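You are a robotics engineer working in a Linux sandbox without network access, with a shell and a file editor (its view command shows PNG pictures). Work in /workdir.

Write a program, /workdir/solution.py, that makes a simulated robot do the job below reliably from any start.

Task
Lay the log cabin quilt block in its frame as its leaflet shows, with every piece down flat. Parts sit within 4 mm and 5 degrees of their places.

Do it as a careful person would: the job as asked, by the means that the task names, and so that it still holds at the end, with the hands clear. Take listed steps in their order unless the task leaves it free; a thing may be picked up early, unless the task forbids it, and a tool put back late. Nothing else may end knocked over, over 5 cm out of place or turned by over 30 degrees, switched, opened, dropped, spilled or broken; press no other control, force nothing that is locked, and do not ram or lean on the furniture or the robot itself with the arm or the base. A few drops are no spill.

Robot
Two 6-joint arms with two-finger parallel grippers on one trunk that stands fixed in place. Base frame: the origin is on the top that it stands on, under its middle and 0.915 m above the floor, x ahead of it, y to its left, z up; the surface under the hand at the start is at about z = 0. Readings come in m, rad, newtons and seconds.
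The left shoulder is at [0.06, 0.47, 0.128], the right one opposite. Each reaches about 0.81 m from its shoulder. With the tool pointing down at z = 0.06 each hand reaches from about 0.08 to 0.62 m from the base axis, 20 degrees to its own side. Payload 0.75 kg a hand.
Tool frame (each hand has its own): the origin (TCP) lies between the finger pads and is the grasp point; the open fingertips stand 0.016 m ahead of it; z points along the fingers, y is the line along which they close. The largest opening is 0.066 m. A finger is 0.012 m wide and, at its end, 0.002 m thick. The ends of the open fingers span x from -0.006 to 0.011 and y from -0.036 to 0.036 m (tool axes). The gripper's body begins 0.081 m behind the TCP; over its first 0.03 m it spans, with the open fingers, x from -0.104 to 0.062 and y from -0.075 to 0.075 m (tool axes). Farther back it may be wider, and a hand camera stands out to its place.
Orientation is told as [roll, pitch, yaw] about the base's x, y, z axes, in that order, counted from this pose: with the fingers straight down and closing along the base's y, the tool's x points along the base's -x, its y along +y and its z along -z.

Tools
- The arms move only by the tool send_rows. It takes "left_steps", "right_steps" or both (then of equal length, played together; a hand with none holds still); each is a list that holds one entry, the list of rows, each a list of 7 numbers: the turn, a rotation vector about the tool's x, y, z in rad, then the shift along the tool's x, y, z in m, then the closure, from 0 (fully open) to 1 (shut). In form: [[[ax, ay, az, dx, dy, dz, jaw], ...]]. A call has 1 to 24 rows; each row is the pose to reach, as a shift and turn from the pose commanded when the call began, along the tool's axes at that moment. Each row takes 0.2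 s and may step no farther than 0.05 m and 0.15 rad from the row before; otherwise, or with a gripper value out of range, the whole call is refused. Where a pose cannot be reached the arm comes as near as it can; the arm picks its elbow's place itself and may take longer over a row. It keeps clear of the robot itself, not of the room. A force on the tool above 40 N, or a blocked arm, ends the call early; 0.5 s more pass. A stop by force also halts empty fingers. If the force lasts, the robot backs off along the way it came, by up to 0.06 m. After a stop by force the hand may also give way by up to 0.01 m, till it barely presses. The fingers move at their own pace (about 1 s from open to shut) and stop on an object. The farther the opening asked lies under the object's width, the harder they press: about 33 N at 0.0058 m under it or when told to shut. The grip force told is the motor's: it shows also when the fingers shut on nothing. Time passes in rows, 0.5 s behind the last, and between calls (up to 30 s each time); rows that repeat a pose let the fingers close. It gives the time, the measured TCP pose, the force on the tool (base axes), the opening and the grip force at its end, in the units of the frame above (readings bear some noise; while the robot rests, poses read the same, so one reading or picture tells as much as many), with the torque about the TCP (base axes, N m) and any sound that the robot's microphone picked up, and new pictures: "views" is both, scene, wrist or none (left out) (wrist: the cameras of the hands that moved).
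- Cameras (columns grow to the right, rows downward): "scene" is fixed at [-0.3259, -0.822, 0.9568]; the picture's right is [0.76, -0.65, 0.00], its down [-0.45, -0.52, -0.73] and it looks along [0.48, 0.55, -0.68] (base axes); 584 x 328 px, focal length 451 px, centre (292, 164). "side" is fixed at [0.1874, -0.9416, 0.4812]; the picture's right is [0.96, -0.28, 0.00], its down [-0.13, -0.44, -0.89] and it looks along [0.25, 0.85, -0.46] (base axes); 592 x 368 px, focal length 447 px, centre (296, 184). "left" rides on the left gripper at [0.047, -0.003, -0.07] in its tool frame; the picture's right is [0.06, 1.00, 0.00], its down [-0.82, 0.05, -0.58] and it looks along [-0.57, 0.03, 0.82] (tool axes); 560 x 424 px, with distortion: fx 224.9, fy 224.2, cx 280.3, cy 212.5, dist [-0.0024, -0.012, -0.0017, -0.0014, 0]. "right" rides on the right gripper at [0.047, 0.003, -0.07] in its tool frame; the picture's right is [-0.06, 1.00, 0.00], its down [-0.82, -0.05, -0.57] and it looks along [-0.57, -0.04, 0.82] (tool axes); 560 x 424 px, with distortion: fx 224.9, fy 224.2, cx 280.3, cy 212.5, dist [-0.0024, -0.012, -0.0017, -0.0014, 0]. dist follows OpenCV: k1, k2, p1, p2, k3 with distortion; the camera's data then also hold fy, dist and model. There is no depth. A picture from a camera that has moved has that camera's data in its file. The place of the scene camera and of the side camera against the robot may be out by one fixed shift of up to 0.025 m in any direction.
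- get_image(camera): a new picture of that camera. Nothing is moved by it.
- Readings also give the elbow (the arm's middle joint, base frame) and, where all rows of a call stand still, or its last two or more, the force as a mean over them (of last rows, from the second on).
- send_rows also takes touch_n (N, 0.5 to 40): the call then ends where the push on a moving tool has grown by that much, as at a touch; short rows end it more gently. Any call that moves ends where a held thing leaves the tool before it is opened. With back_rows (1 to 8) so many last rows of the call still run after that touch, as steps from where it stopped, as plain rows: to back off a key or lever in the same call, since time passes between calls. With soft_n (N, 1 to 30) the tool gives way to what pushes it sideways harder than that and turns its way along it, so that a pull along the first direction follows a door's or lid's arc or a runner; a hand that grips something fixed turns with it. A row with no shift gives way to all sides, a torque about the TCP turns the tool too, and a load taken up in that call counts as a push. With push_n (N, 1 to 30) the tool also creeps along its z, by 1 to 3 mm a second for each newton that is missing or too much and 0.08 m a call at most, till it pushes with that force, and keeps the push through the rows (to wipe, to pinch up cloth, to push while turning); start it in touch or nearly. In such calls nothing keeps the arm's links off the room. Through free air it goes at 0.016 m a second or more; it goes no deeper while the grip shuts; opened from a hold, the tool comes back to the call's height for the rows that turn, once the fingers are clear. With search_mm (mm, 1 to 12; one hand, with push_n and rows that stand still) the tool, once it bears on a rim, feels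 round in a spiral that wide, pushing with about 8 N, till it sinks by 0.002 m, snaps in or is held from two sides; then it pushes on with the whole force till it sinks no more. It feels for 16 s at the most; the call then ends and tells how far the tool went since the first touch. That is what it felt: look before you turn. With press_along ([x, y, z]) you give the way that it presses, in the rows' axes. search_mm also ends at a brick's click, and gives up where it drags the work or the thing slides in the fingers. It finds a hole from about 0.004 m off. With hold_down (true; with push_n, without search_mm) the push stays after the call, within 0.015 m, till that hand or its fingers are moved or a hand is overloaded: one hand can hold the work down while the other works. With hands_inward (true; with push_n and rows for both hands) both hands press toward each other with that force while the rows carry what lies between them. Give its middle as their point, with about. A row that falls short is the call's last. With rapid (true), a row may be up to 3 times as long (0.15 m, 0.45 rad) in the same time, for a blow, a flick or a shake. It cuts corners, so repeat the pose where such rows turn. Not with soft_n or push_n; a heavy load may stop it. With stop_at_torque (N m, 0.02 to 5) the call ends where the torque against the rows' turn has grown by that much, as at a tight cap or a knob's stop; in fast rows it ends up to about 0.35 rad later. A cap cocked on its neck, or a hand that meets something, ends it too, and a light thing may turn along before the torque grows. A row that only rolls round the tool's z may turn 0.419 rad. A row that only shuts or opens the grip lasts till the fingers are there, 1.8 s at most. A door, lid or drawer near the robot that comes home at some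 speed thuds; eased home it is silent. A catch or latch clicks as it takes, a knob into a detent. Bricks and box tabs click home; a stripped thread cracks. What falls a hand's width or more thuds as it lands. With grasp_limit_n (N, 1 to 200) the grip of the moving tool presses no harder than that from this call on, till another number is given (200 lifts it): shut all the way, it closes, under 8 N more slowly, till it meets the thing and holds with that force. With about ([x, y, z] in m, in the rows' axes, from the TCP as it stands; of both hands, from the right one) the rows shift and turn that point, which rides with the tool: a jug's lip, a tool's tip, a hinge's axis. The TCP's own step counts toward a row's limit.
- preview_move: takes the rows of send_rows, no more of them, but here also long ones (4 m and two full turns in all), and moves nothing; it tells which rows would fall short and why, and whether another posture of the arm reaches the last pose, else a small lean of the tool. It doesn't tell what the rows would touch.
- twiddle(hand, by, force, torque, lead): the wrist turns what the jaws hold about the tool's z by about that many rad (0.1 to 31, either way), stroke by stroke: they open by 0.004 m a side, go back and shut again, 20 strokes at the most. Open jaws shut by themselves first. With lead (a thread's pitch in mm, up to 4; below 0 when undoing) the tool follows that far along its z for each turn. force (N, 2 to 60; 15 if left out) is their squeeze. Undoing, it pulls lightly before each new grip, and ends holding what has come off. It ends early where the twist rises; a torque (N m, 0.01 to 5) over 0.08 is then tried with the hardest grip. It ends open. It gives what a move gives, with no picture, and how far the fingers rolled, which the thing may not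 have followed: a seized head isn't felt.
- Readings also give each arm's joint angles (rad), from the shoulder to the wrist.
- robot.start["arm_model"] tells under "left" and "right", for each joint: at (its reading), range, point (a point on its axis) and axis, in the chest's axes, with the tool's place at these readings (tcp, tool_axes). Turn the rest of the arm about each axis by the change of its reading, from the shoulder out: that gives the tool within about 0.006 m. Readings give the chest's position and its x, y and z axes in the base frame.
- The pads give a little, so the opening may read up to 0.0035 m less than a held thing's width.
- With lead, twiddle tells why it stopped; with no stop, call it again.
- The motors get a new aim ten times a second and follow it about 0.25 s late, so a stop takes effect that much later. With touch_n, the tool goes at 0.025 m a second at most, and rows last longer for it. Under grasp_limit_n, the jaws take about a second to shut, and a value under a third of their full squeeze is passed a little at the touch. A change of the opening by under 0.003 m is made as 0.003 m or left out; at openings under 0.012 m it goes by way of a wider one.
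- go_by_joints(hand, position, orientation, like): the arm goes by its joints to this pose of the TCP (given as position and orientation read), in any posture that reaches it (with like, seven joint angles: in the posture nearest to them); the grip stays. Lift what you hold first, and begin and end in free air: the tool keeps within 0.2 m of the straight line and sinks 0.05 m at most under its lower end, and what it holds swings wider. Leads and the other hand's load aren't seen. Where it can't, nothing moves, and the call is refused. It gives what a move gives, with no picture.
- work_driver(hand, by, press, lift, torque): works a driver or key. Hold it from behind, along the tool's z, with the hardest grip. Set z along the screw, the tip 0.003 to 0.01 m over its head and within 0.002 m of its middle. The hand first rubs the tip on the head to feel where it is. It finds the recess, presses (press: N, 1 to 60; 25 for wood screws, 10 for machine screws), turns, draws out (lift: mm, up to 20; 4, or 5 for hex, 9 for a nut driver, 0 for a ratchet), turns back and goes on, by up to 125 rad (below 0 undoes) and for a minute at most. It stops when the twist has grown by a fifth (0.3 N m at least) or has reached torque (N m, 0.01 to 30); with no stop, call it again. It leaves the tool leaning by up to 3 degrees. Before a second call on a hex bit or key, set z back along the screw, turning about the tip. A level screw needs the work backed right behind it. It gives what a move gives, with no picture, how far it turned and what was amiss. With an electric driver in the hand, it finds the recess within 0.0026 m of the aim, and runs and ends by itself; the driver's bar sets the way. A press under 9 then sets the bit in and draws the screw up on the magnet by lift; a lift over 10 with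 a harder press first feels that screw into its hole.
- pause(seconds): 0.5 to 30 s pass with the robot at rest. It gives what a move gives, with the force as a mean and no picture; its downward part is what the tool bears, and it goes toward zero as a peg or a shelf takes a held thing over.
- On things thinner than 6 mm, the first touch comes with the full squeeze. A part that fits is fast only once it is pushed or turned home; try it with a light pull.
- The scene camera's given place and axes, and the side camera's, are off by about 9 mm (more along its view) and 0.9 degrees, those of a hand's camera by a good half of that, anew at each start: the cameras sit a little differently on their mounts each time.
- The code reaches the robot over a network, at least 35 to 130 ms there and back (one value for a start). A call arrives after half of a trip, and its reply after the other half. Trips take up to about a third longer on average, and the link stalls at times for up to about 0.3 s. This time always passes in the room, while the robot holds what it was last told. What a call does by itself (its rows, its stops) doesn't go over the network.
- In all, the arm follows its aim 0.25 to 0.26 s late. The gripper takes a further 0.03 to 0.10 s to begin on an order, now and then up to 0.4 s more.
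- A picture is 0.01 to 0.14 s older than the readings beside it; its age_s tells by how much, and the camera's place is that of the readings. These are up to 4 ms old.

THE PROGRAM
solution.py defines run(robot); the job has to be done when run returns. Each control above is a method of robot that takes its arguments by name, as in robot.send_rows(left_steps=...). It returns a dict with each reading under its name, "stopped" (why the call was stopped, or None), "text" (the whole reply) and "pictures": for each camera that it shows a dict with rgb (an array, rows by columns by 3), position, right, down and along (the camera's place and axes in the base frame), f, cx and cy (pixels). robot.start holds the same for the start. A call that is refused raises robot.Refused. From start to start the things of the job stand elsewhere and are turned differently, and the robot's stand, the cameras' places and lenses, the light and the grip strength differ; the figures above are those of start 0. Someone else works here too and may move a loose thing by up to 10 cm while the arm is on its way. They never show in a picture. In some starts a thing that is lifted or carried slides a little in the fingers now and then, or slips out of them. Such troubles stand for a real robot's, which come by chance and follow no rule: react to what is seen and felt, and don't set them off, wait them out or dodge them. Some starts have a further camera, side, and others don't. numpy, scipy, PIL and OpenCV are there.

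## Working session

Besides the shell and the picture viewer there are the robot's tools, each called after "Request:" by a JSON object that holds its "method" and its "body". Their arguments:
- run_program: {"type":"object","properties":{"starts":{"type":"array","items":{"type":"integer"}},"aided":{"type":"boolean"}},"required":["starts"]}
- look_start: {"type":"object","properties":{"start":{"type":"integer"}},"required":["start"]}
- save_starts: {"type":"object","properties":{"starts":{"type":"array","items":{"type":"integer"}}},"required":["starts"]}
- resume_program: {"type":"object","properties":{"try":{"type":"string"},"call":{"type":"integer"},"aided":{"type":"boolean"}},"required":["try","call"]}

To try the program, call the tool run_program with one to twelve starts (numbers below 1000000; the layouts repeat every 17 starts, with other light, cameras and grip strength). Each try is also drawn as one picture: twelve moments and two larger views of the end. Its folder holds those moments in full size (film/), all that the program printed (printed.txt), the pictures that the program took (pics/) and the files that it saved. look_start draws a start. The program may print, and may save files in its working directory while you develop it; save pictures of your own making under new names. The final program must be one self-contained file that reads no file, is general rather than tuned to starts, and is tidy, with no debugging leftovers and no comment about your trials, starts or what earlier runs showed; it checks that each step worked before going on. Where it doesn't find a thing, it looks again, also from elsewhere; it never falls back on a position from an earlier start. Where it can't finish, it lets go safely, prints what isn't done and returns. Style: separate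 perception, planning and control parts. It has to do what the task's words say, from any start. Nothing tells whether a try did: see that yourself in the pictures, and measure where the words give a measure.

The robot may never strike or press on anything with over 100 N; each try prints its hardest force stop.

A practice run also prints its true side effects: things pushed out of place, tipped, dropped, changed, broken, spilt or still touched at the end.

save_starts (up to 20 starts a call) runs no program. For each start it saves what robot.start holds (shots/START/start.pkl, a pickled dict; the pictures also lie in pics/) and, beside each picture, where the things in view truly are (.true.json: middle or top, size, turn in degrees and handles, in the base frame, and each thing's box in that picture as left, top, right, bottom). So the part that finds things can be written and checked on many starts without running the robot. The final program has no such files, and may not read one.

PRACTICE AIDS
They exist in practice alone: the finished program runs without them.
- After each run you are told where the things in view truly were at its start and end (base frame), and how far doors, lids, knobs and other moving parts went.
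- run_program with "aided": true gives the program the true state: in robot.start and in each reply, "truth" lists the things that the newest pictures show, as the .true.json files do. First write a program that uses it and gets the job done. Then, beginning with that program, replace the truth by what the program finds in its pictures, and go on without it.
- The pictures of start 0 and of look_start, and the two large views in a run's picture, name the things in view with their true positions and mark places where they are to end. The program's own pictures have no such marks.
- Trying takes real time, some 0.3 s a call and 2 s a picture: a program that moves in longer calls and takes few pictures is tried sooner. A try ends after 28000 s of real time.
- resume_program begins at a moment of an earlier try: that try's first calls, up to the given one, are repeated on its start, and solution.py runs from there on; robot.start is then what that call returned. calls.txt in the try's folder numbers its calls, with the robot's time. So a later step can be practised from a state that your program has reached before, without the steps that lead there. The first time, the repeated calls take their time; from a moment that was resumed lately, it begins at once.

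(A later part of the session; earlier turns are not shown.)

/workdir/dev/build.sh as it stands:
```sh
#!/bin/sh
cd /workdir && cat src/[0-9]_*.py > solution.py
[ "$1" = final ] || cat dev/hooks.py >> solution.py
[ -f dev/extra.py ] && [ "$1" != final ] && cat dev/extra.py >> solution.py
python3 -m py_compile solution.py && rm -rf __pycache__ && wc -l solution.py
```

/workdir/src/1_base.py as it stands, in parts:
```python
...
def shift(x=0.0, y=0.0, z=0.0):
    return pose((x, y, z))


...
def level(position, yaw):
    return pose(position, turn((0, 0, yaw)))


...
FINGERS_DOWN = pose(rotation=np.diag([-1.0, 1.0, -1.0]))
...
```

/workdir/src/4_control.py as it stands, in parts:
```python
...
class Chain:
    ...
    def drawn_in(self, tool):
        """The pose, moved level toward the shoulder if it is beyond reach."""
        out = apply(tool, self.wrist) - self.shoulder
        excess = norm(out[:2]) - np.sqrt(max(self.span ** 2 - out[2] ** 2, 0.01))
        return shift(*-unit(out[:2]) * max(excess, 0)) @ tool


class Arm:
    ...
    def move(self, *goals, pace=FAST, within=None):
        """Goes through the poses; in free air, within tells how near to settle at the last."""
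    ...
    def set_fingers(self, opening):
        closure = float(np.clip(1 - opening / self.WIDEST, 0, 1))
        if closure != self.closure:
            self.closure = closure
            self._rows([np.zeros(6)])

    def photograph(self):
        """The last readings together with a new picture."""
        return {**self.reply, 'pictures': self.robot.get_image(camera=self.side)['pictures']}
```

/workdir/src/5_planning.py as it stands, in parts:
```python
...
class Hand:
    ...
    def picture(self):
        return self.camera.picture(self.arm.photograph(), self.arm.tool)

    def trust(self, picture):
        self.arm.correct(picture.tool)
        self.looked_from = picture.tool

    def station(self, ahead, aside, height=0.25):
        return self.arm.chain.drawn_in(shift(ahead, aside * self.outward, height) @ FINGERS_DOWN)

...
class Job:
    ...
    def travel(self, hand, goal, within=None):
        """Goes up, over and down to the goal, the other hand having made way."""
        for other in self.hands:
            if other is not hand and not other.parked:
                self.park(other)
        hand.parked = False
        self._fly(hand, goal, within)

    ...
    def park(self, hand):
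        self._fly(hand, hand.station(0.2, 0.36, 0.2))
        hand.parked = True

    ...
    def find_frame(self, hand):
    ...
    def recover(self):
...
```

```bash
cd /workdir && ls -l --time-style=full-iso runs/011_start0/ov | awk '{print $7,$9}' | tr '\n' ' '; ls -l --time-style=full-iso runs/011_start0 runs/009_start0 runs/010_start0| awk '{print $7,$9}'; cat > dev/ov.py <<'E'
import sys,glob,cv2,numpy as np
d=sys.argv[1];fs=[f for c in sys.argv[2:] for f in sorted(glob.glob(f'/workdir/runs/{d}/ov/{int(c):03d}_*.jpg'))]
ims=[cv2.imread(f) for f in fs][:6];cols=2 if len(ims)<=4 else 3
if cols==3: ims=[cv2.resize(i,None,fx=.75,fy=.75,interpolation=cv2.INTER_AREA) for i in ims]
if len(ims)==1: cols=1
while len(ims)%cols: ims.append(ims[0]*0)
cv2.imwrite('/workdir/v/o.jpg',np.vstack([np.hstack(ims[i:i+cols]) for i in range(0,len(ims),cols)]),[1,92])
E
python3 dev/ov.py 011_start0 62 64
```

```text
  08:05:19.082519386 018_001.jpg 08:05:39.484537387 022_002.jpg 08:05:53.488899783 025_003.jpg 08:05:54.404064280 025_004.jpg 08:05:54.752871812 025_005.jpg 08:06:20.349637735 028_006.jpg 08:06:20.866150408 028_007.jpg 08:06:24.458629497 028_008.jpg 08:06:25.984535299 028_009.jpg 08:06:50.300534207 031_010.jpg 08:07:04.893494885 034_011.jpg 08:07:05.802659121 034_012.jpg 08:07:06.696533470 034_013.jpg 08:07:07.462588093 034_014.jpg 08:08:10.837436639 049_015.jpg 08:08:22.037906356 052_016.jpg 08:08:28.593062256 054_017.jpg 08:08:54.578375450 059_018.jpg 08:08:54.625313249 059_019.jpg 08:09:07.140528061 062_020.jpg 08:09:07.190960118 062_021.jpg 08:09:21.519055000 064_022.jpg 08:09:21.587101082 064_023.jpg 08:09:30.827819226 066_024.jpg 08:09:30.868526996 066_025.jpg 08:09:41.100691193 068_026.jpg 08:09:41.160534730 068_027.jpg 08:10:00.112686009 070_028.jpg 08:10:00.151068623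 070_029.jpg 08:10:11.460525173 072_030.jpg 08:10:11.514946970 072_031.jpg 08:10:37.924765555 076_032.jpg 08:10:37.961074825 076_033.jpg 08:10:48.378245371 078_034.jpg 08:10:48.425239677 078_035.jpg 08:11:08.996522589 080_036.jpg 08:11:09.055923463 080_037.jpg  
 
00:00:00.000000000 calls.txt
07:59:20.108554424 film
00:00:00.000000000 film.png
07:57:06.612709858 log.txt
07:58:54.900555556 out.pkl
07:36:13.303588630 pics
07:36:13.258230578 printed.txt
07:36:12.709059254 solution.py
 
 
 
00:00:00.000000000 calls.txt
08:03:22.664543531 film
00:00:00.000000000 film.png
08:03:10.056544097 log.txt
08:00:59.063927789 pics
08:00:59.033809523 printed.txt
08:00:58.493254573 solution.py
 
 
 
00:00:00.000000000 calls.txt
08:12:30.012518950 film
00:00:00.000000000 film.png
08:11:36.149468342 log.txt
08:11:09.052522586 ov
08:11:08.908531276 pics
08:11:09.056522586 printed.txt
08:11:36.149468342 replies.pkl
08:04:17.862862324 solution.py
```

View /workdir/v/o.jpg

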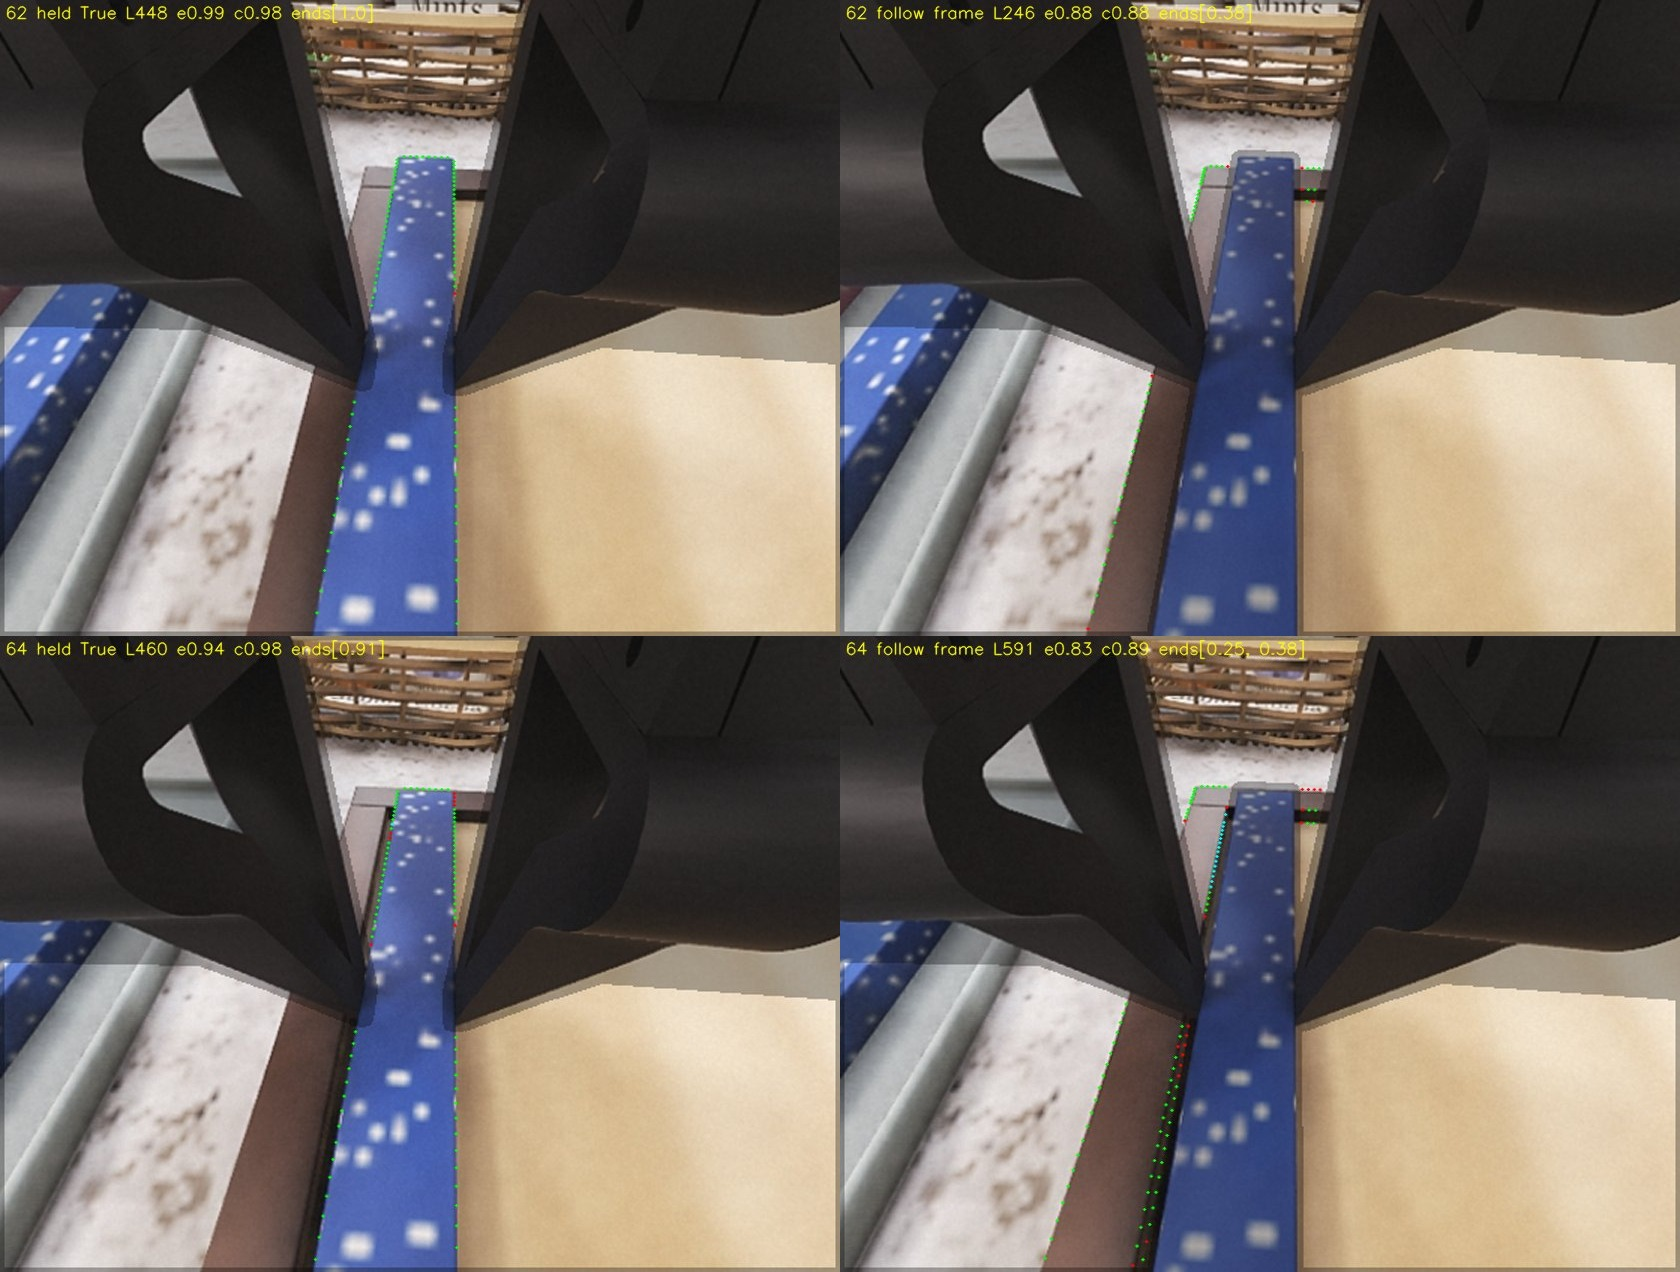

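```bash
cd /workdir
cat > dev/extra.py <<'E'
def run(robot):
    job=Job(robot);job.recover();out=[];rng=np.random.default_rng(1)
    def shot(h,tag):
        r=h.arm.photograph();out.append(dict(side=h.arm.side,tag=tag,r=r))
    job.park(job.right)
    for h in job.hands:
        a=h.arm
        job.travel(h,h.station(.19,.07));a.set_fingers(.025);shot(h,'cal');a.set_fingers(.066);shot(h,'cal')
        p=h.picture();job.scene.find_frame(p);h.trust(p);c=job.scene.frame.pose
        if h is job.left: P=[(-.09,.09,.1,0),(-.06,.05,.1,0),(0,.09,.1,0),(-.07,.09,.06,0),(.06,.12,.12,-.5),(-.05,.2,.2,-.6),(0,.3,.2,-1.2),(-.06,.12,.2,0),(0,.14,.12,-1.57),(-.1,.1,.15,.3)]
        else: P=[(-.08,-.08,.1,0),(-.07,0,.1,0),(-.08,.08,.1,0),(0,.08,.1,0),(-.07,.08,.06,0),(.06,0,.1,0),(.07,-.07,.1,1.57),(0,-.06,.1,1.57),(-.07,-.07,.1,1.57),(-.07,-.07,.06,1.57),(0,-.15,.2,1.57),(0,-.28,.2,1.3),(-.05,-.1,.2,0),(.08,-.08,.1,0),(-.05,0,.2,0),(-.08,-.08,.1,0)]
        for x,y,z,yaw in P:
            a.move(a.chain.drawn_in(shift(.005,.005*h.outward)@c@level((x,y,z),yaw)@FINGERS_DOWN));shot(h,'view')
    _pickle.dump((robot.start,out),open('out.pkl','wb'))
E
dev/build.sh
```

```text
1469 solution.py
```

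Request:
{"method": "run_program", "body": {"starts": [0,1,2,3,4,5]}}

```text
start 0: the program ran to its end; ended at 95 s after 69 calls; force stops 0; side effects: none; picture: runs/012_start0/film.png
truly, at the start (base frame, m): quilt block frame middle [0.255, -0.1, 0.012], turned -1.0 degrees; long blue log middle [0.259, 0.295, 0.013], turned 1.0 degrees; short blue log middle [0.251, 0.114, 0.013], turned 1.0 degrees; long pink log middle [0.272, 0.175, 0.013], turned 1.0 degrees; short pink log middle [0.3, 0.235, 0.013], turned 1.0 degrees; long purple log middle [0.372, -0.479, 0.017], turned 7.0 degrees; short purple log middle [0.255, -0.312, 0.017], turned 7.0 degrees; long yellow log middle [0.367, -0.359, 0.017], turned 7.0 degrees; short yellow log middle [0.256, -0.433, 0.017], turned 7.0 degrees; long green log middle [0.387, -0.417, 0.021], turned 7.0 degrees; short green log middle [0.237, -0.375, 0.021], turned 7.0 degrees; long cream log middle [0.385, -0.297, 0.021], turned 7.0 degrees; short cream log middle [0.168, 0.233, 0.021], turned 1.0 degrees; red hearth square middle [0.24, -0.495, 0.025], turned 7.0 degrees; long log tray middle [0.261, 0.202, 0.007], turned -89.0 degrees; cocoa packet middle [0.511, -0.034, 0.01], turned -98.0 degrees
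truly, at the end (base frame, m): quilt block frame middle [0.255, -0.1, 0.012], turned -1.0 degrees; long blue log middle [0.259, 0.295, 0.013], turned 1.0 degrees; short blue log middle [0.251, 0.114, 0.013], turned 1.0 degrees; long pink log middle [0.272, 0.175, 0.013], turned 1.0 degrees; short pink log middle [0.3, 0.235, 0.013], turned 1.0 degrees; long purple log middle [0.372, -0.479, 0.017], turned 7.0 degrees; short purple log middle [0.255, -0.312, 0.017], turned 7.0 degrees; long yellow log middle [0.367, -0.359, 0.017], turned 7.0 degrees; short yellow log middle [0.256, -0.433, 0.017], turned 7.0 degrees; long green log middle [0.387, -0.417, 0.021], turned 7.0 degrees; short green log middle [0.237, -0.375, 0.021], turned 7.0 degrees; long cream log middle [0.385, -0.297, 0.021], turned 7.0 degrees; short cream log middle [0.168, 0.233, 0.021], turned 1.0 degrees; red hearth square middle [0.24, -0.495, 0.025], turned 7.0 degrees; long log tray middle [0.261, 0.202, 0.007], turned -89.0 degrees; short log tray middle [0.319, -0.398, 0.007], turned -83.0 degrees
truly, parts that move: first island drawer slides from 0 (shut) to 400 (open) mm: 0 at the start, 0 to 0 on the way, 0 at the end; second island drawer slides from 0 (shut) to 400 (open) mm: 0 at the start, 0 to 0 on the way, 0 at the end

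start 1: the program ran to its end; ended at 98 s after 69 calls; force stops 0; side effects: none; picture: runs/012_start1/film.png
truly, at the start (base frame, m): quilt block frame middle [0.287, -0.096, 0.012], turned -9.0 degrees; long blue log middle [0.243, 0.298, 0.013], turned 1.0 degrees; short blue log middle [0.236, 0.118, 0.013], turned 1.0 degrees; long pink log middle [0.256, 0.178, 0.013], turned 1.0 degrees; short pink log middle [0.285, 0.239, 0.013], turned 1.0 degrees; long purple log middle [0.374, -0.503, 0.017], turned -1.0 degrees; short purple log middle [0.282, -0.322, 0.017], turned -1.0 degrees; long yellow log middle [0.387, -0.384, 0.017], turned -1.0 degrees; short yellow log middle [0.266, -0.441, 0.017], turned -1.0 degrees; long green log middle [0.398, -0.444, 0.021], turned -1.0 degrees; short green log middle [0.256, -0.381, 0.021], turned -1.0 degrees; long cream log middle [0.413, -0.324, 0.021], turned -1.0 degrees; short cream log middle [0.153, 0.236, 0.021], turned 1.0 degrees; red hearth square middle [0.241, -0.501, 0.025], turned -1.0 degrees; sugar packet middle [0.52, 0.031, 0.01], turned -98.0 degrees; cocoa packet middle [0.511, -0.034, 0.01], turned -98.0 degrees
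truly, at the end (base frame, m): quilt block frame middle [0.287, -0.096, 0.012], turned -9.0 degrees; long blue log middle [0.243, 0.298, 0.013], turned 1.0 degrees; short blue log middle [0.236, 0.118, 0.013], turned 1.0 degrees; long pink log middle [0.256, 0.178, 0.013], turned 1.0 degrees; short pink log middle [0.285, 0.239, 0.013], turned 1.0 degrees; long purple log middle [0.374, -0.503, 0.017], turned -1.0 degrees; short purple log middle [0.282, -0.322, 0.017], turned -1.0 degrees; long yellow log middle [0.387, -0.384, 0.017], turned -1.0 degrees; short yellow log middle [0.266, -0.441, 0.017], turned -1.0 degrees; long green log middle [0.398, -0.444, 0.021], turned -1.0 degrees; short green log middle [0.256, -0.381, 0.021], turned -1.0 degrees; long cream log middle [0.413, -0.324, 0.021], turned -1.0 degrees; short cream log middle [0.153, 0.236, 0.021], turned 1.0 degrees; red hearth square middle [0.241, -0.501, 0.025], turned -1.0 degrees; long log tray middle [0.245, 0.205, 0.007], turned -89.0 degrees; short log tray middle [0.333, -0.416, 0.007], turned -91.0 degrees

start 2: the program ran to its end; ended at 99 s after 69 calls; force stops 0; side effects: none; picture: runs/012_start2/film.png
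truly, at the start (base frame, m): quilt block frame middle [0.213, -0.119, 0.012], turned -88.0 degrees; long blue log middle [0.255, 0.303, 0.013], turned -10.0 degrees; short blue log middle [0.21, 0.129, 0.013], turned -10.0 degrees; long pink log middle [0.243, 0.184, 0.013], turned -10.0 degrees; short pink log middle [0.283, 0.237, 0.013], turned -10.0 degrees; long purple log middle [0.366, -0.49, 0.017], turned 11.0 degrees; short purple log middle [0.236, -0.333, 0.017], turned 11.0 degrees; long yellow log middle [0.352, -0.37, 0.017], turned 11.0 degrees; short yellow log middle [0.247, -0.453, 0.017], turned 11.0 degrees; long green log middle [0.376, -0.426, 0.021], turned 11.0 degrees; short green log middle [0.223, -0.396, 0.021], turned 11.0 degrees; long cream log middle [0.364, -0.306, 0.021], turned 11.0 degrees; short cream log middle [0.153, 0.261, 0.021], turned -10.0 degrees; red hearth square middle [0.235, -0.516, 0.025], turned 11.0 degrees; short log tray middle [0.306, -0.413, 0.007], turned -79.0 degrees; cocoa packet middle [0.511, -0.034, 0.01], turned -98.0 degrees
truly, at the end (base frame, m): quilt block frame middle [0.213, -0.119, 0.012], turned -88.0 degrees; long blue log middle [0.255, 0.303, 0.013], turned -10.0 degrees; short blue log middle [0.21, 0.129, 0.013], turned -10.0 degrees; long pink log middle [0.243, 0.184, 0.013], turned -10.0 degrees; short pink log middle [0.283, 0.237, 0.013], turned -10.0 degrees; long purple log middle [0.366, -0.49, 0.017], turned 11.0 degrees; short purple log middle [0.236, -0.333, 0.017], turned 11.0 degrees; long yellow log middle [0.352, -0.37, 0.017], turned 11.0 degrees; short yellow log middle [0.247, -0.453, 0.017], turned 11.0 degrees; long green log middle [0.376, -0.426, 0.021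], turned 11.0 degrees; short green log middle [0.223, -0.396, 0.021], turned 11.0 degrees; long cream log middle [0.364, -0.306, 0.021], turned 11.0 degrees; short cream log middle [0.153, 0.261, 0.021], turned -10.0 degrees; red hearth square middle [0.235, -0.516, 0.025], turned 11.0 degrees; long log tray middle [0.238, 0.212, 0.007], turned -100.0 degrees; second island drawer middle [0.093, -0.2, -0.172], slid to 0.0 (shut 0.0, open 0.4)
truly, parts that move: second island drawer slides from 0 (shut) to 400 (open) mm: 0 at the start, 0 to 0 on the way, 0 at the end

start 3: the program ran to its end; ended at 99 s after 69 calls; force stops 0; side effects: none; picture: runs/012_start3/film.png
truly, at the start (base frame, m): quilt block frame middle [0.291, -0.122, 0.012], turned -89.0 degrees; long blue log middle [0.243, 0.31, 0.013], turned 10.0 degrees; short blue log middle [0.262, 0.131, 0.013], turned 10.0 degrees; long pink log middle [0.274, 0.194, 0.013], turned 10.0 degrees; short pink log middle [0.293, 0.258, 0.013], turned 10.0 degrees; long purple log middle [0.371, -0.507, 0.017], turned -6.0 degrees; short purple log middle [0.295, -0.318, 0.017], turned -6.0 degrees; long yellow log middle [0.394, -0.389, 0.017], turned -6.0 degrees; short yellow log middle [0.269, -0.436, 0.017], turned -6.0 degrees; long green log middle [0.401, -0.45, 0.021], turned -6.0 degrees; short green log middle [0.264, -0.375, 0.021], turned -6.0 degrees; long cream log middle [0.425, -0.332, 0.021], turned -6.0 degrees; short cream log middle [0.163, 0.235, 0.021], turned 10.0 degrees; red hearth square middle [0.239, -0.493, 0.025], turned -6.0 degrees; cocoa packet middle [0.511, -0.034, 0.01], turned -98.0 degrees; long log tray middle [0.259, 0.218, 0.007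], turned -80.0 degrees
truly, at the end (base frame, m): quilt block frame middle [0.291, -0.122, 0.012], turned -89.0 degrees; long blue log middle [0.243, 0.31, 0.013], turned 10.0 degrees; short blue log middle [0.262, 0.131, 0.013], turned 10.0 degrees; long pink log middle [0.274, 0.194, 0.013], turned 10.0 degrees; short pink log middle [0.293, 0.258, 0.013], turned 10.0 degrees; long purple log middle [0.371, -0.507, 0.017], turned -6.0 degrees; short purple log middle [0.295, -0.318, 0.017], turned -6.0 degrees; long yellow log middle [0.394, -0.389, 0.017], turned -6.0 degrees; short yellow log middle [0.269, -0.436, 0.017], turned -6.0 degrees; long green log middle [0.401, -0.45, 0.021], turned -6.0 degrees; short green log middle [0.264, -0.375, 0.021], turned -6.0 degrees; long cream log middle [0.425, -0.332, 0.021], turned -6.0 degrees; short cream log middle [0.163, 0.235, 0.021], turned 10.0 degrees; red hearth square middle [0.239, -0.493, 0.025], turned -6.0 degrees; long log tray middle [0.259, 0.218, 0.007], turned -80.0 degrees; short log tray middle [0.338, -0.416, 0.007], turned -96.0 degrees
truly, parts that move: first island drawer slides from 0 (shut) to 400 (open) mm: 0 at the start, 0 to 0 on the way, 0 at the end; second island drawer slides from 0 (shut) to 400 (open) mm: 0 at the start, 0 to 0 on the way, 0 at the end

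start 4: the program ran to its end; ended at 101 s after 69 calls; force stops 0; side effects: none; picture: runs/012_start4/film.png
truly, at the start (base frame, m): quilt block frame middle [0.244, -0.083, 0.012], turned -96.0 degrees; long blue log middle [0.267, 0.321, 0.013], turned 0.0 degrees; short blue log middle [0.256, 0.141, 0.013], turned 0.0 degrees; long pink log middle [0.278, 0.201, 0.013], turned 0.0 degrees; short pink log middle [0.308, 0.261, 0.013], turned 0.0 degrees; long purple log middle [0.383, -0.482, 0.017], turned 10.0 degrees; short purple log middle [0.258, -0.321, 0.017], turned 10.0 degrees; long yellow log middle [0.373, -0.362, 0.017], turned 10.0 degrees; short yellow log middle [0.266, -0.442, 0.017], turned 10.0 degrees; long green log middle [0.396, -0.419, 0.021], turned 10.0 degrees; short green log middle [0.244, -0.384, 0.021], turned 10.0 degrees; long cream log middle [0.387, -0.299, 0.021], turned 10.0 degrees; short cream log middle [0.176, 0.26, 0.021], turned 0.0 degrees; red hearth square middle [0.252, -0.505, 0.025], turned 10.0 degrees; short log tray middle [0.326, -0.404, 0.007], turned -80.0 degrees; long log tray middle [0.268, 0.228, 0.007], turned -90.0 degrees
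truly, at the end (base frame, m): quilt block frame middle [0.244, -0.083, 0.012], turned -96.0 degrees; long blue log middle [0.267, 0.321, 0.013], turned 0.0 degrees; short blue log middle [0.256, 0.141, 0.013], turned 0.0 degrees; long pink log middle [0.278, 0.201, 0.013], turned 0.0 degrees; short pink log middle [0.308, 0.261, 0.013], turned 0.0 degrees; long purple log middle [0.383, -0.482, 0.017], turned 10.0 degrees; short purple log middle [0.258, -0.321, 0.017], turned 10.0 degrees; long yellow log middle [0.373, -0.362, 0.017], turned 10.0 degrees; short yellow log middle [0.266, -0.442, 0.017], turned 10.0 degrees; long green log middle [0.396, -0.419, 0.021], turned 10.0 degrees; short green log middle [0.244, -0.384, 0.021], turned 10.0 degrees; long cream log middle [0.387, -0.299, 0.021], turned 10.0 degrees; short cream log middle [0.176, 0.26, 0.021], turned 0.0 degrees; red hearth square middle [0.252, -0.505, 0.025], turned 10.0 degrees; long log tray middle [0.268, 0.228, 0.007], turned -90.0 degrees; second island drawer middle [0.093, -0.2, -0.172], slid to 0.0 (shut 0.0, open 0.4)
truly, parts that move: first island drawer slides from 0 (shut) to 400 (open) mm: 0 at the start, 0 to 0 on the way, 0 at the end; second island drawer slides from 0 (shut) to 400 (open) mm: 0 at the start, 0 to 0 on the way, 0 at the end

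start 5: the program ran to its end; ended at 97 s after 69 calls; force stops 0; side effects: none; picture: runs/012_start5/film.png
truly, at the start (base frame, m): quilt block frame middle [0.27, -0.075, 0.012], turned -89.0 degrees; long blue log middle [0.237, 0.292, 0.013], turned 3.0 degrees; short blue log middle [0.234, 0.111, 0.013], turned 3.0 degrees; long pink log middle [0.253, 0.173, 0.013], turned 3.0 degrees; short pink log middle [0.28, 0.234, 0.013], turned 3.0 degrees; long purple log middle [0.387, -0.445, 0.017], turned 1.0 degrees; short purple log middle [0.286, -0.267, 0.017], turned 1.0 degrees; long yellow log middle [0.394, -0.324, 0.017], turned 1.0 degrees; short yellow log middle [0.276, -0.387, 0.017], turned 1.0 degrees; long green log middle [0.408, -0.384, 0.021], turned 1.0 degrees; short green log middle [0.263, -0.328, 0.021], turned 1.0 degrees; long cream log middle [0.417, -0.264, 0.021], turned 1.0 degrees; short cream log middle [0.148, 0.227, 0.021], turned 3.0 degrees; red hearth square middle [0.254, -0.448, 0.025], turned 1.0 degrees; short log tray middle [0.341, -0.359, 0.007], turned -89.0 degrees; long log tray middle [0.242, 0.199, 0.007], turned -87.0 degrees
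truly, at the end (base frame, m): quilt block frame middle [0.27, -0.075, 0.012], turned -89.0 degrees; long blue log middle [0.237, 0.292, 0.013], turned 3.0 degrees; short blue log middle [0.234, 0.111, 0.013], turned 3.0 degrees; long pink log middle [0.253, 0.173, 0.013], turned 3.0 degrees; short pink log middle [0.28, 0.234, 0.013], turned 3.0 degrees; long purple log middle [0.387, -0.445, 0.017], turned 1.0 degrees; short purple log middle [0.286, -0.267, 0.017], turned 1.0 degrees; long yellow log middle [0.394, -0.324, 0.017], turned 1.0 degrees; short yellow log middle [0.276, -0.387, 0.017], turned 1.0 degrees; long green log middle [0.408, -0.384, 0.021], turned 1.0 degrees; short green log middle [0.263, -0.328, 0.021], turned 1.0 degrees; long cream log middle [0.417, -0.264, 0.021], turned 1.0 degrees; short cream log middle [0.148, 0.227, 0.021], turned 3.0 degrees; red hearth square middle [0.254, -0.448, 0.025], turned 1.0 degrees; long log tray middle [0.242, 0.199, 0.007], turned -87.0 degrees; short log tray middle [0.341, -0.359, 0.007], turned -89.0 degrees
truly, parts that move: first island drawer slides from 0 (shut) to 400 (open) mm: 0 at the start, 0 to 0 on the way, 0 at the end; second island drawer slides from 0 (shut) to 400 (open) mm: 0 at the start, 0 to 0 on the way, 0 at the end
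```

```bash
cd /workdir; ls -l --time-style=full-iso runs/012*/out.pkl runs/012*/solution.py | awk '{print $7,$9}'
```

```text
08:17:40.784504994 runs/012_start0/out.pkl
08:14:10.327129798 runs/012_start0/solution.py
08:17:41.288504971 runs/012_start1/out.pkl
08:14:10.021882738 runs/012_start1/solution.py
08:18:06.080503858 runs/012_start2/out.pkl
08:14:37.961207389 runs/012_start2/solution.py
08:17:45.160504797 runs/012_start3/out.pkl
08:14:10.152425679 runs/012_start3/solution.py
08:17:46.072504757 runs/012_start4/out.pkl
08:14:09.872681718 runs/012_start4/solution.py
08:17:52.748504457 runs/012_start5/out.pkl
08:14:41.908465386 runs/012_start5/solution.py
```

```bash
cd /workdir && wc -l src/*.py dev/*.py && cat src/1_base.py
```

```text
  165 src/1_base.py
  404 src/2_perception.py
  218 src/3_scene.py
  199 src/4_control.py
  368 src/5_planning.py
   28 dev/a1.py
   48 dev/a2.py
   21 dev/a3.py
   18 dev/a4.py
   27 dev/a5.py
   13 dev/a6.py
   49 dev/a7.py
   25 dev/a8.py
    8 dev/a9.py
   26 dev/basic.py
   14 dev/extra.py
  101 dev/hooks.py
   24 dev/kin.py
   10 dev/leaf.py
   19 dev/lib.py
    7 dev/ov.py
   18 dev/t1.py
   18 dev/t2.py
   10 dev/t2b.py
   12 dev/t3.py
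   20 dev/vis0.py
 1870 total
"""Lay the log cabin quilt block in its frame.

The file has five parts: geometry, the block as the leaflet shows it, perception, control and
planning.  Lengths are in metres, angles in radians, poses are 4 x 4 matrices in the base frame.
"""
from collections import namedtuple

import cv2
import numpy as np
from numpy.linalg import inv, norm
from scipy.ndimage import gaussian_filter1d
from scipy.spatial.transform import Rotation

MM = 1e-3
DEG = np.pi / 180


# ======================================================================================
# Geometry
# ======================================================================================

def pose(position=(0, 0, 0), rotation=None):
    result = np.eye(4)
    result[:3, 3] = position
    if rotation is not None:
        result[:3, :3] = rotation
    return result


def turn(vector):
    return Rotation.from_rotvec(vector).as_matrix()


def turn_of(rotation):
    return Rotation.from_matrix(rotation[:3, :3]).as_rotvec()


def shift(x=0.0, y=0.0, z=0.0):
    return pose((x, y, z))


def spin(x=0.0, y=0.0, z=0.0):
    return pose(rotation=turn((x, y, z)))


def twist(step):
    return pose(step[:3], turn(step[3:]))


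def level(position, yaw):
    return pose(position, turn((0, 0, yaw)))


def yaw_of(placement):
    return np.arctan2(placement[1, 0], placement[0, 0])


def tilt_of(placement):
    return np.arccos(np.clip(placement[2, 2], -1, 1))


def apply(placement, points):
    return np.asarray(points) @ placement[:3, :3].T + placement[:3, 3]


def difference(goal, now):
    """Shift and turn, in base axes, that lead from one pose to the other."""
    return np.r_[goal[:3, 3] - now[:3, 3], turn_of(goal[:3, :3] @ now[:3, :3].T)]


def displaced(placement, step):
    """The pose shifted, and turned about its own origin, in base axes."""
    return pose(placement[:3, 3] + step[:3], turn(step[3:]) @ placement[:3, :3])


def wrap(angle, period=2 * np.pi):
    return (angle + period / 2) % period - period / 2


def unit(vectors):
    return vectors / np.maximum(norm(vectors, axis=-1, keepdims=True), 1e-12)


def ramp(value, zero, one):
    return np.clip((value - zero) / (one - zero), 0, 1)


FINGERS_DOWN = pose(rotation=np.diag([-1.0, 1.0, -1.0]))


def read_tool(reply, side):
    rotation = Rotation.from_euler('xyz', reply[side + '_orientation']).as_matrix()
    return pose(reply[side + '_position'], rotation) @ FINGERS_DOWN


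# ======================================================================================
# The block
# ======================================================================================

CELL = 25 * MM              # the pattern's grid
SEAM = 0.5 * MM             # a piece is this much smaller than its cells
FLOOR = 16 * MM             # height of the frame's floor
RIM_TOP = 23 * MM
OPENING = 100.25 * MM       # half the width inside the rim
OUTSIDE = 118.25 * MM       # half the width of the frame
TRAY_FLOOR = 5 * MM

# The leaflet's view from above, in the order of its steps.  x and y are ranges of cells,
# x away from the robot and y to its left.
Entry = namedtuple('Entry', 'name colour x y height')
PATTERN = (
    Entry('long blue log', 'blue', (-4, 4), (3, 4), 15 * MM),
    Entry('short blue log', 'blue', (-4, -3), (-4, 3), 15 * MM),
    Entry('long pink log', 'pink', (-3, 4), (-4, -3), 15 * MM),
    Entry('short pink log', 'pink', (3, 4), (-3, 3), 15 * MM),
    Entry('long purple log', 'purple', (-3, 3), (2, 3), 23 * MM),
    Entry('short purple log', 'purple', (-3, -2), (-3, 2), 23 * MM),
    Entry('long yellow log', 'yellow', (-2, 3), (-3, -2), 23 * MM),
    Entry('short yellow log', 'yellow', (2, 3), (-2, 2), 23 * MM),
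    Entry('long green log', 'green', (-2, 2), (1, 2), 31 * MM),
    Entry('short green log', 'green', (-2, -1), (-2, 1), 31 * MM),
    Entry('long cream log', 'cream', (-1, 2), (-2, -1), 31 * MM),
    Entry('short cream log', 'cream', (1, 2), (-1, 1), 31 * MM),
    Entry('red hearth square', 'red', (-1, 1), (-1, 1), 39 * MM),
)

Box = namedtuple('Box', 'centre half material')


class Frame:
    """A wooden slab with four rim bars.  Its origin is on the table, under its middle."""

    name = 'frame'
    on_frame = True

    def __init__(self):
        self.pose = None
        self.boxes = [Box(np.array([0, 0, FLOOR / 2]), np.array([OUTSIDE, OUTSIDE, FLOOR / 2]), 'wood')]
        middle, width = (OUTSIDE + OPENING) / 2, (OUTSIDE - OPENING) / 2
        for quarter in range(4):
            rotation = turn((0, 0, quarter * np.pi / 2))
            self.boxes.append(Box(rotation @ (middle, width, (FLOOR + RIM_TOP) / 2),
                                  abs(rotation @ (width, middle, (RIM_TOP - FLOOR) / 2)), 'rim'))


class Piece:
    """A log or the hearth.  Its origin is its middle, x runs along it and z is up."""

    def __init__(self, entry):
        self.entry, self.name, self.colour = entry, entry.name, entry.colour
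        cells = np.array([np.ptp(entry.x), np.ptp(entry.y)])
        self.size = np.array([cells.max() * CELL - SEAM, cells.min() * CELL - SEAM, entry.height])
        self.place = level((np.mean(entry.x) * CELL, np.mean(entry.y) * CELL, FLOOR + entry.height / 2),
                           0.0 if cells[0] >= cells[1] else np.pi / 2)
        self.pose = None
        self.on_frame = False       # it rests on the frame and moves with it
        self.flat = True            # it rests on its underside, not aslant
        self.laid = False

    def corners(self):
        return apply(self.pose, (np.indices((2, 2, 2)).reshape(3, -1).T - 0.5) * self.size)

    @property
    def boxes(self):
        return [Box(np.zeros(3), self.size / 2, self.colour)]
```

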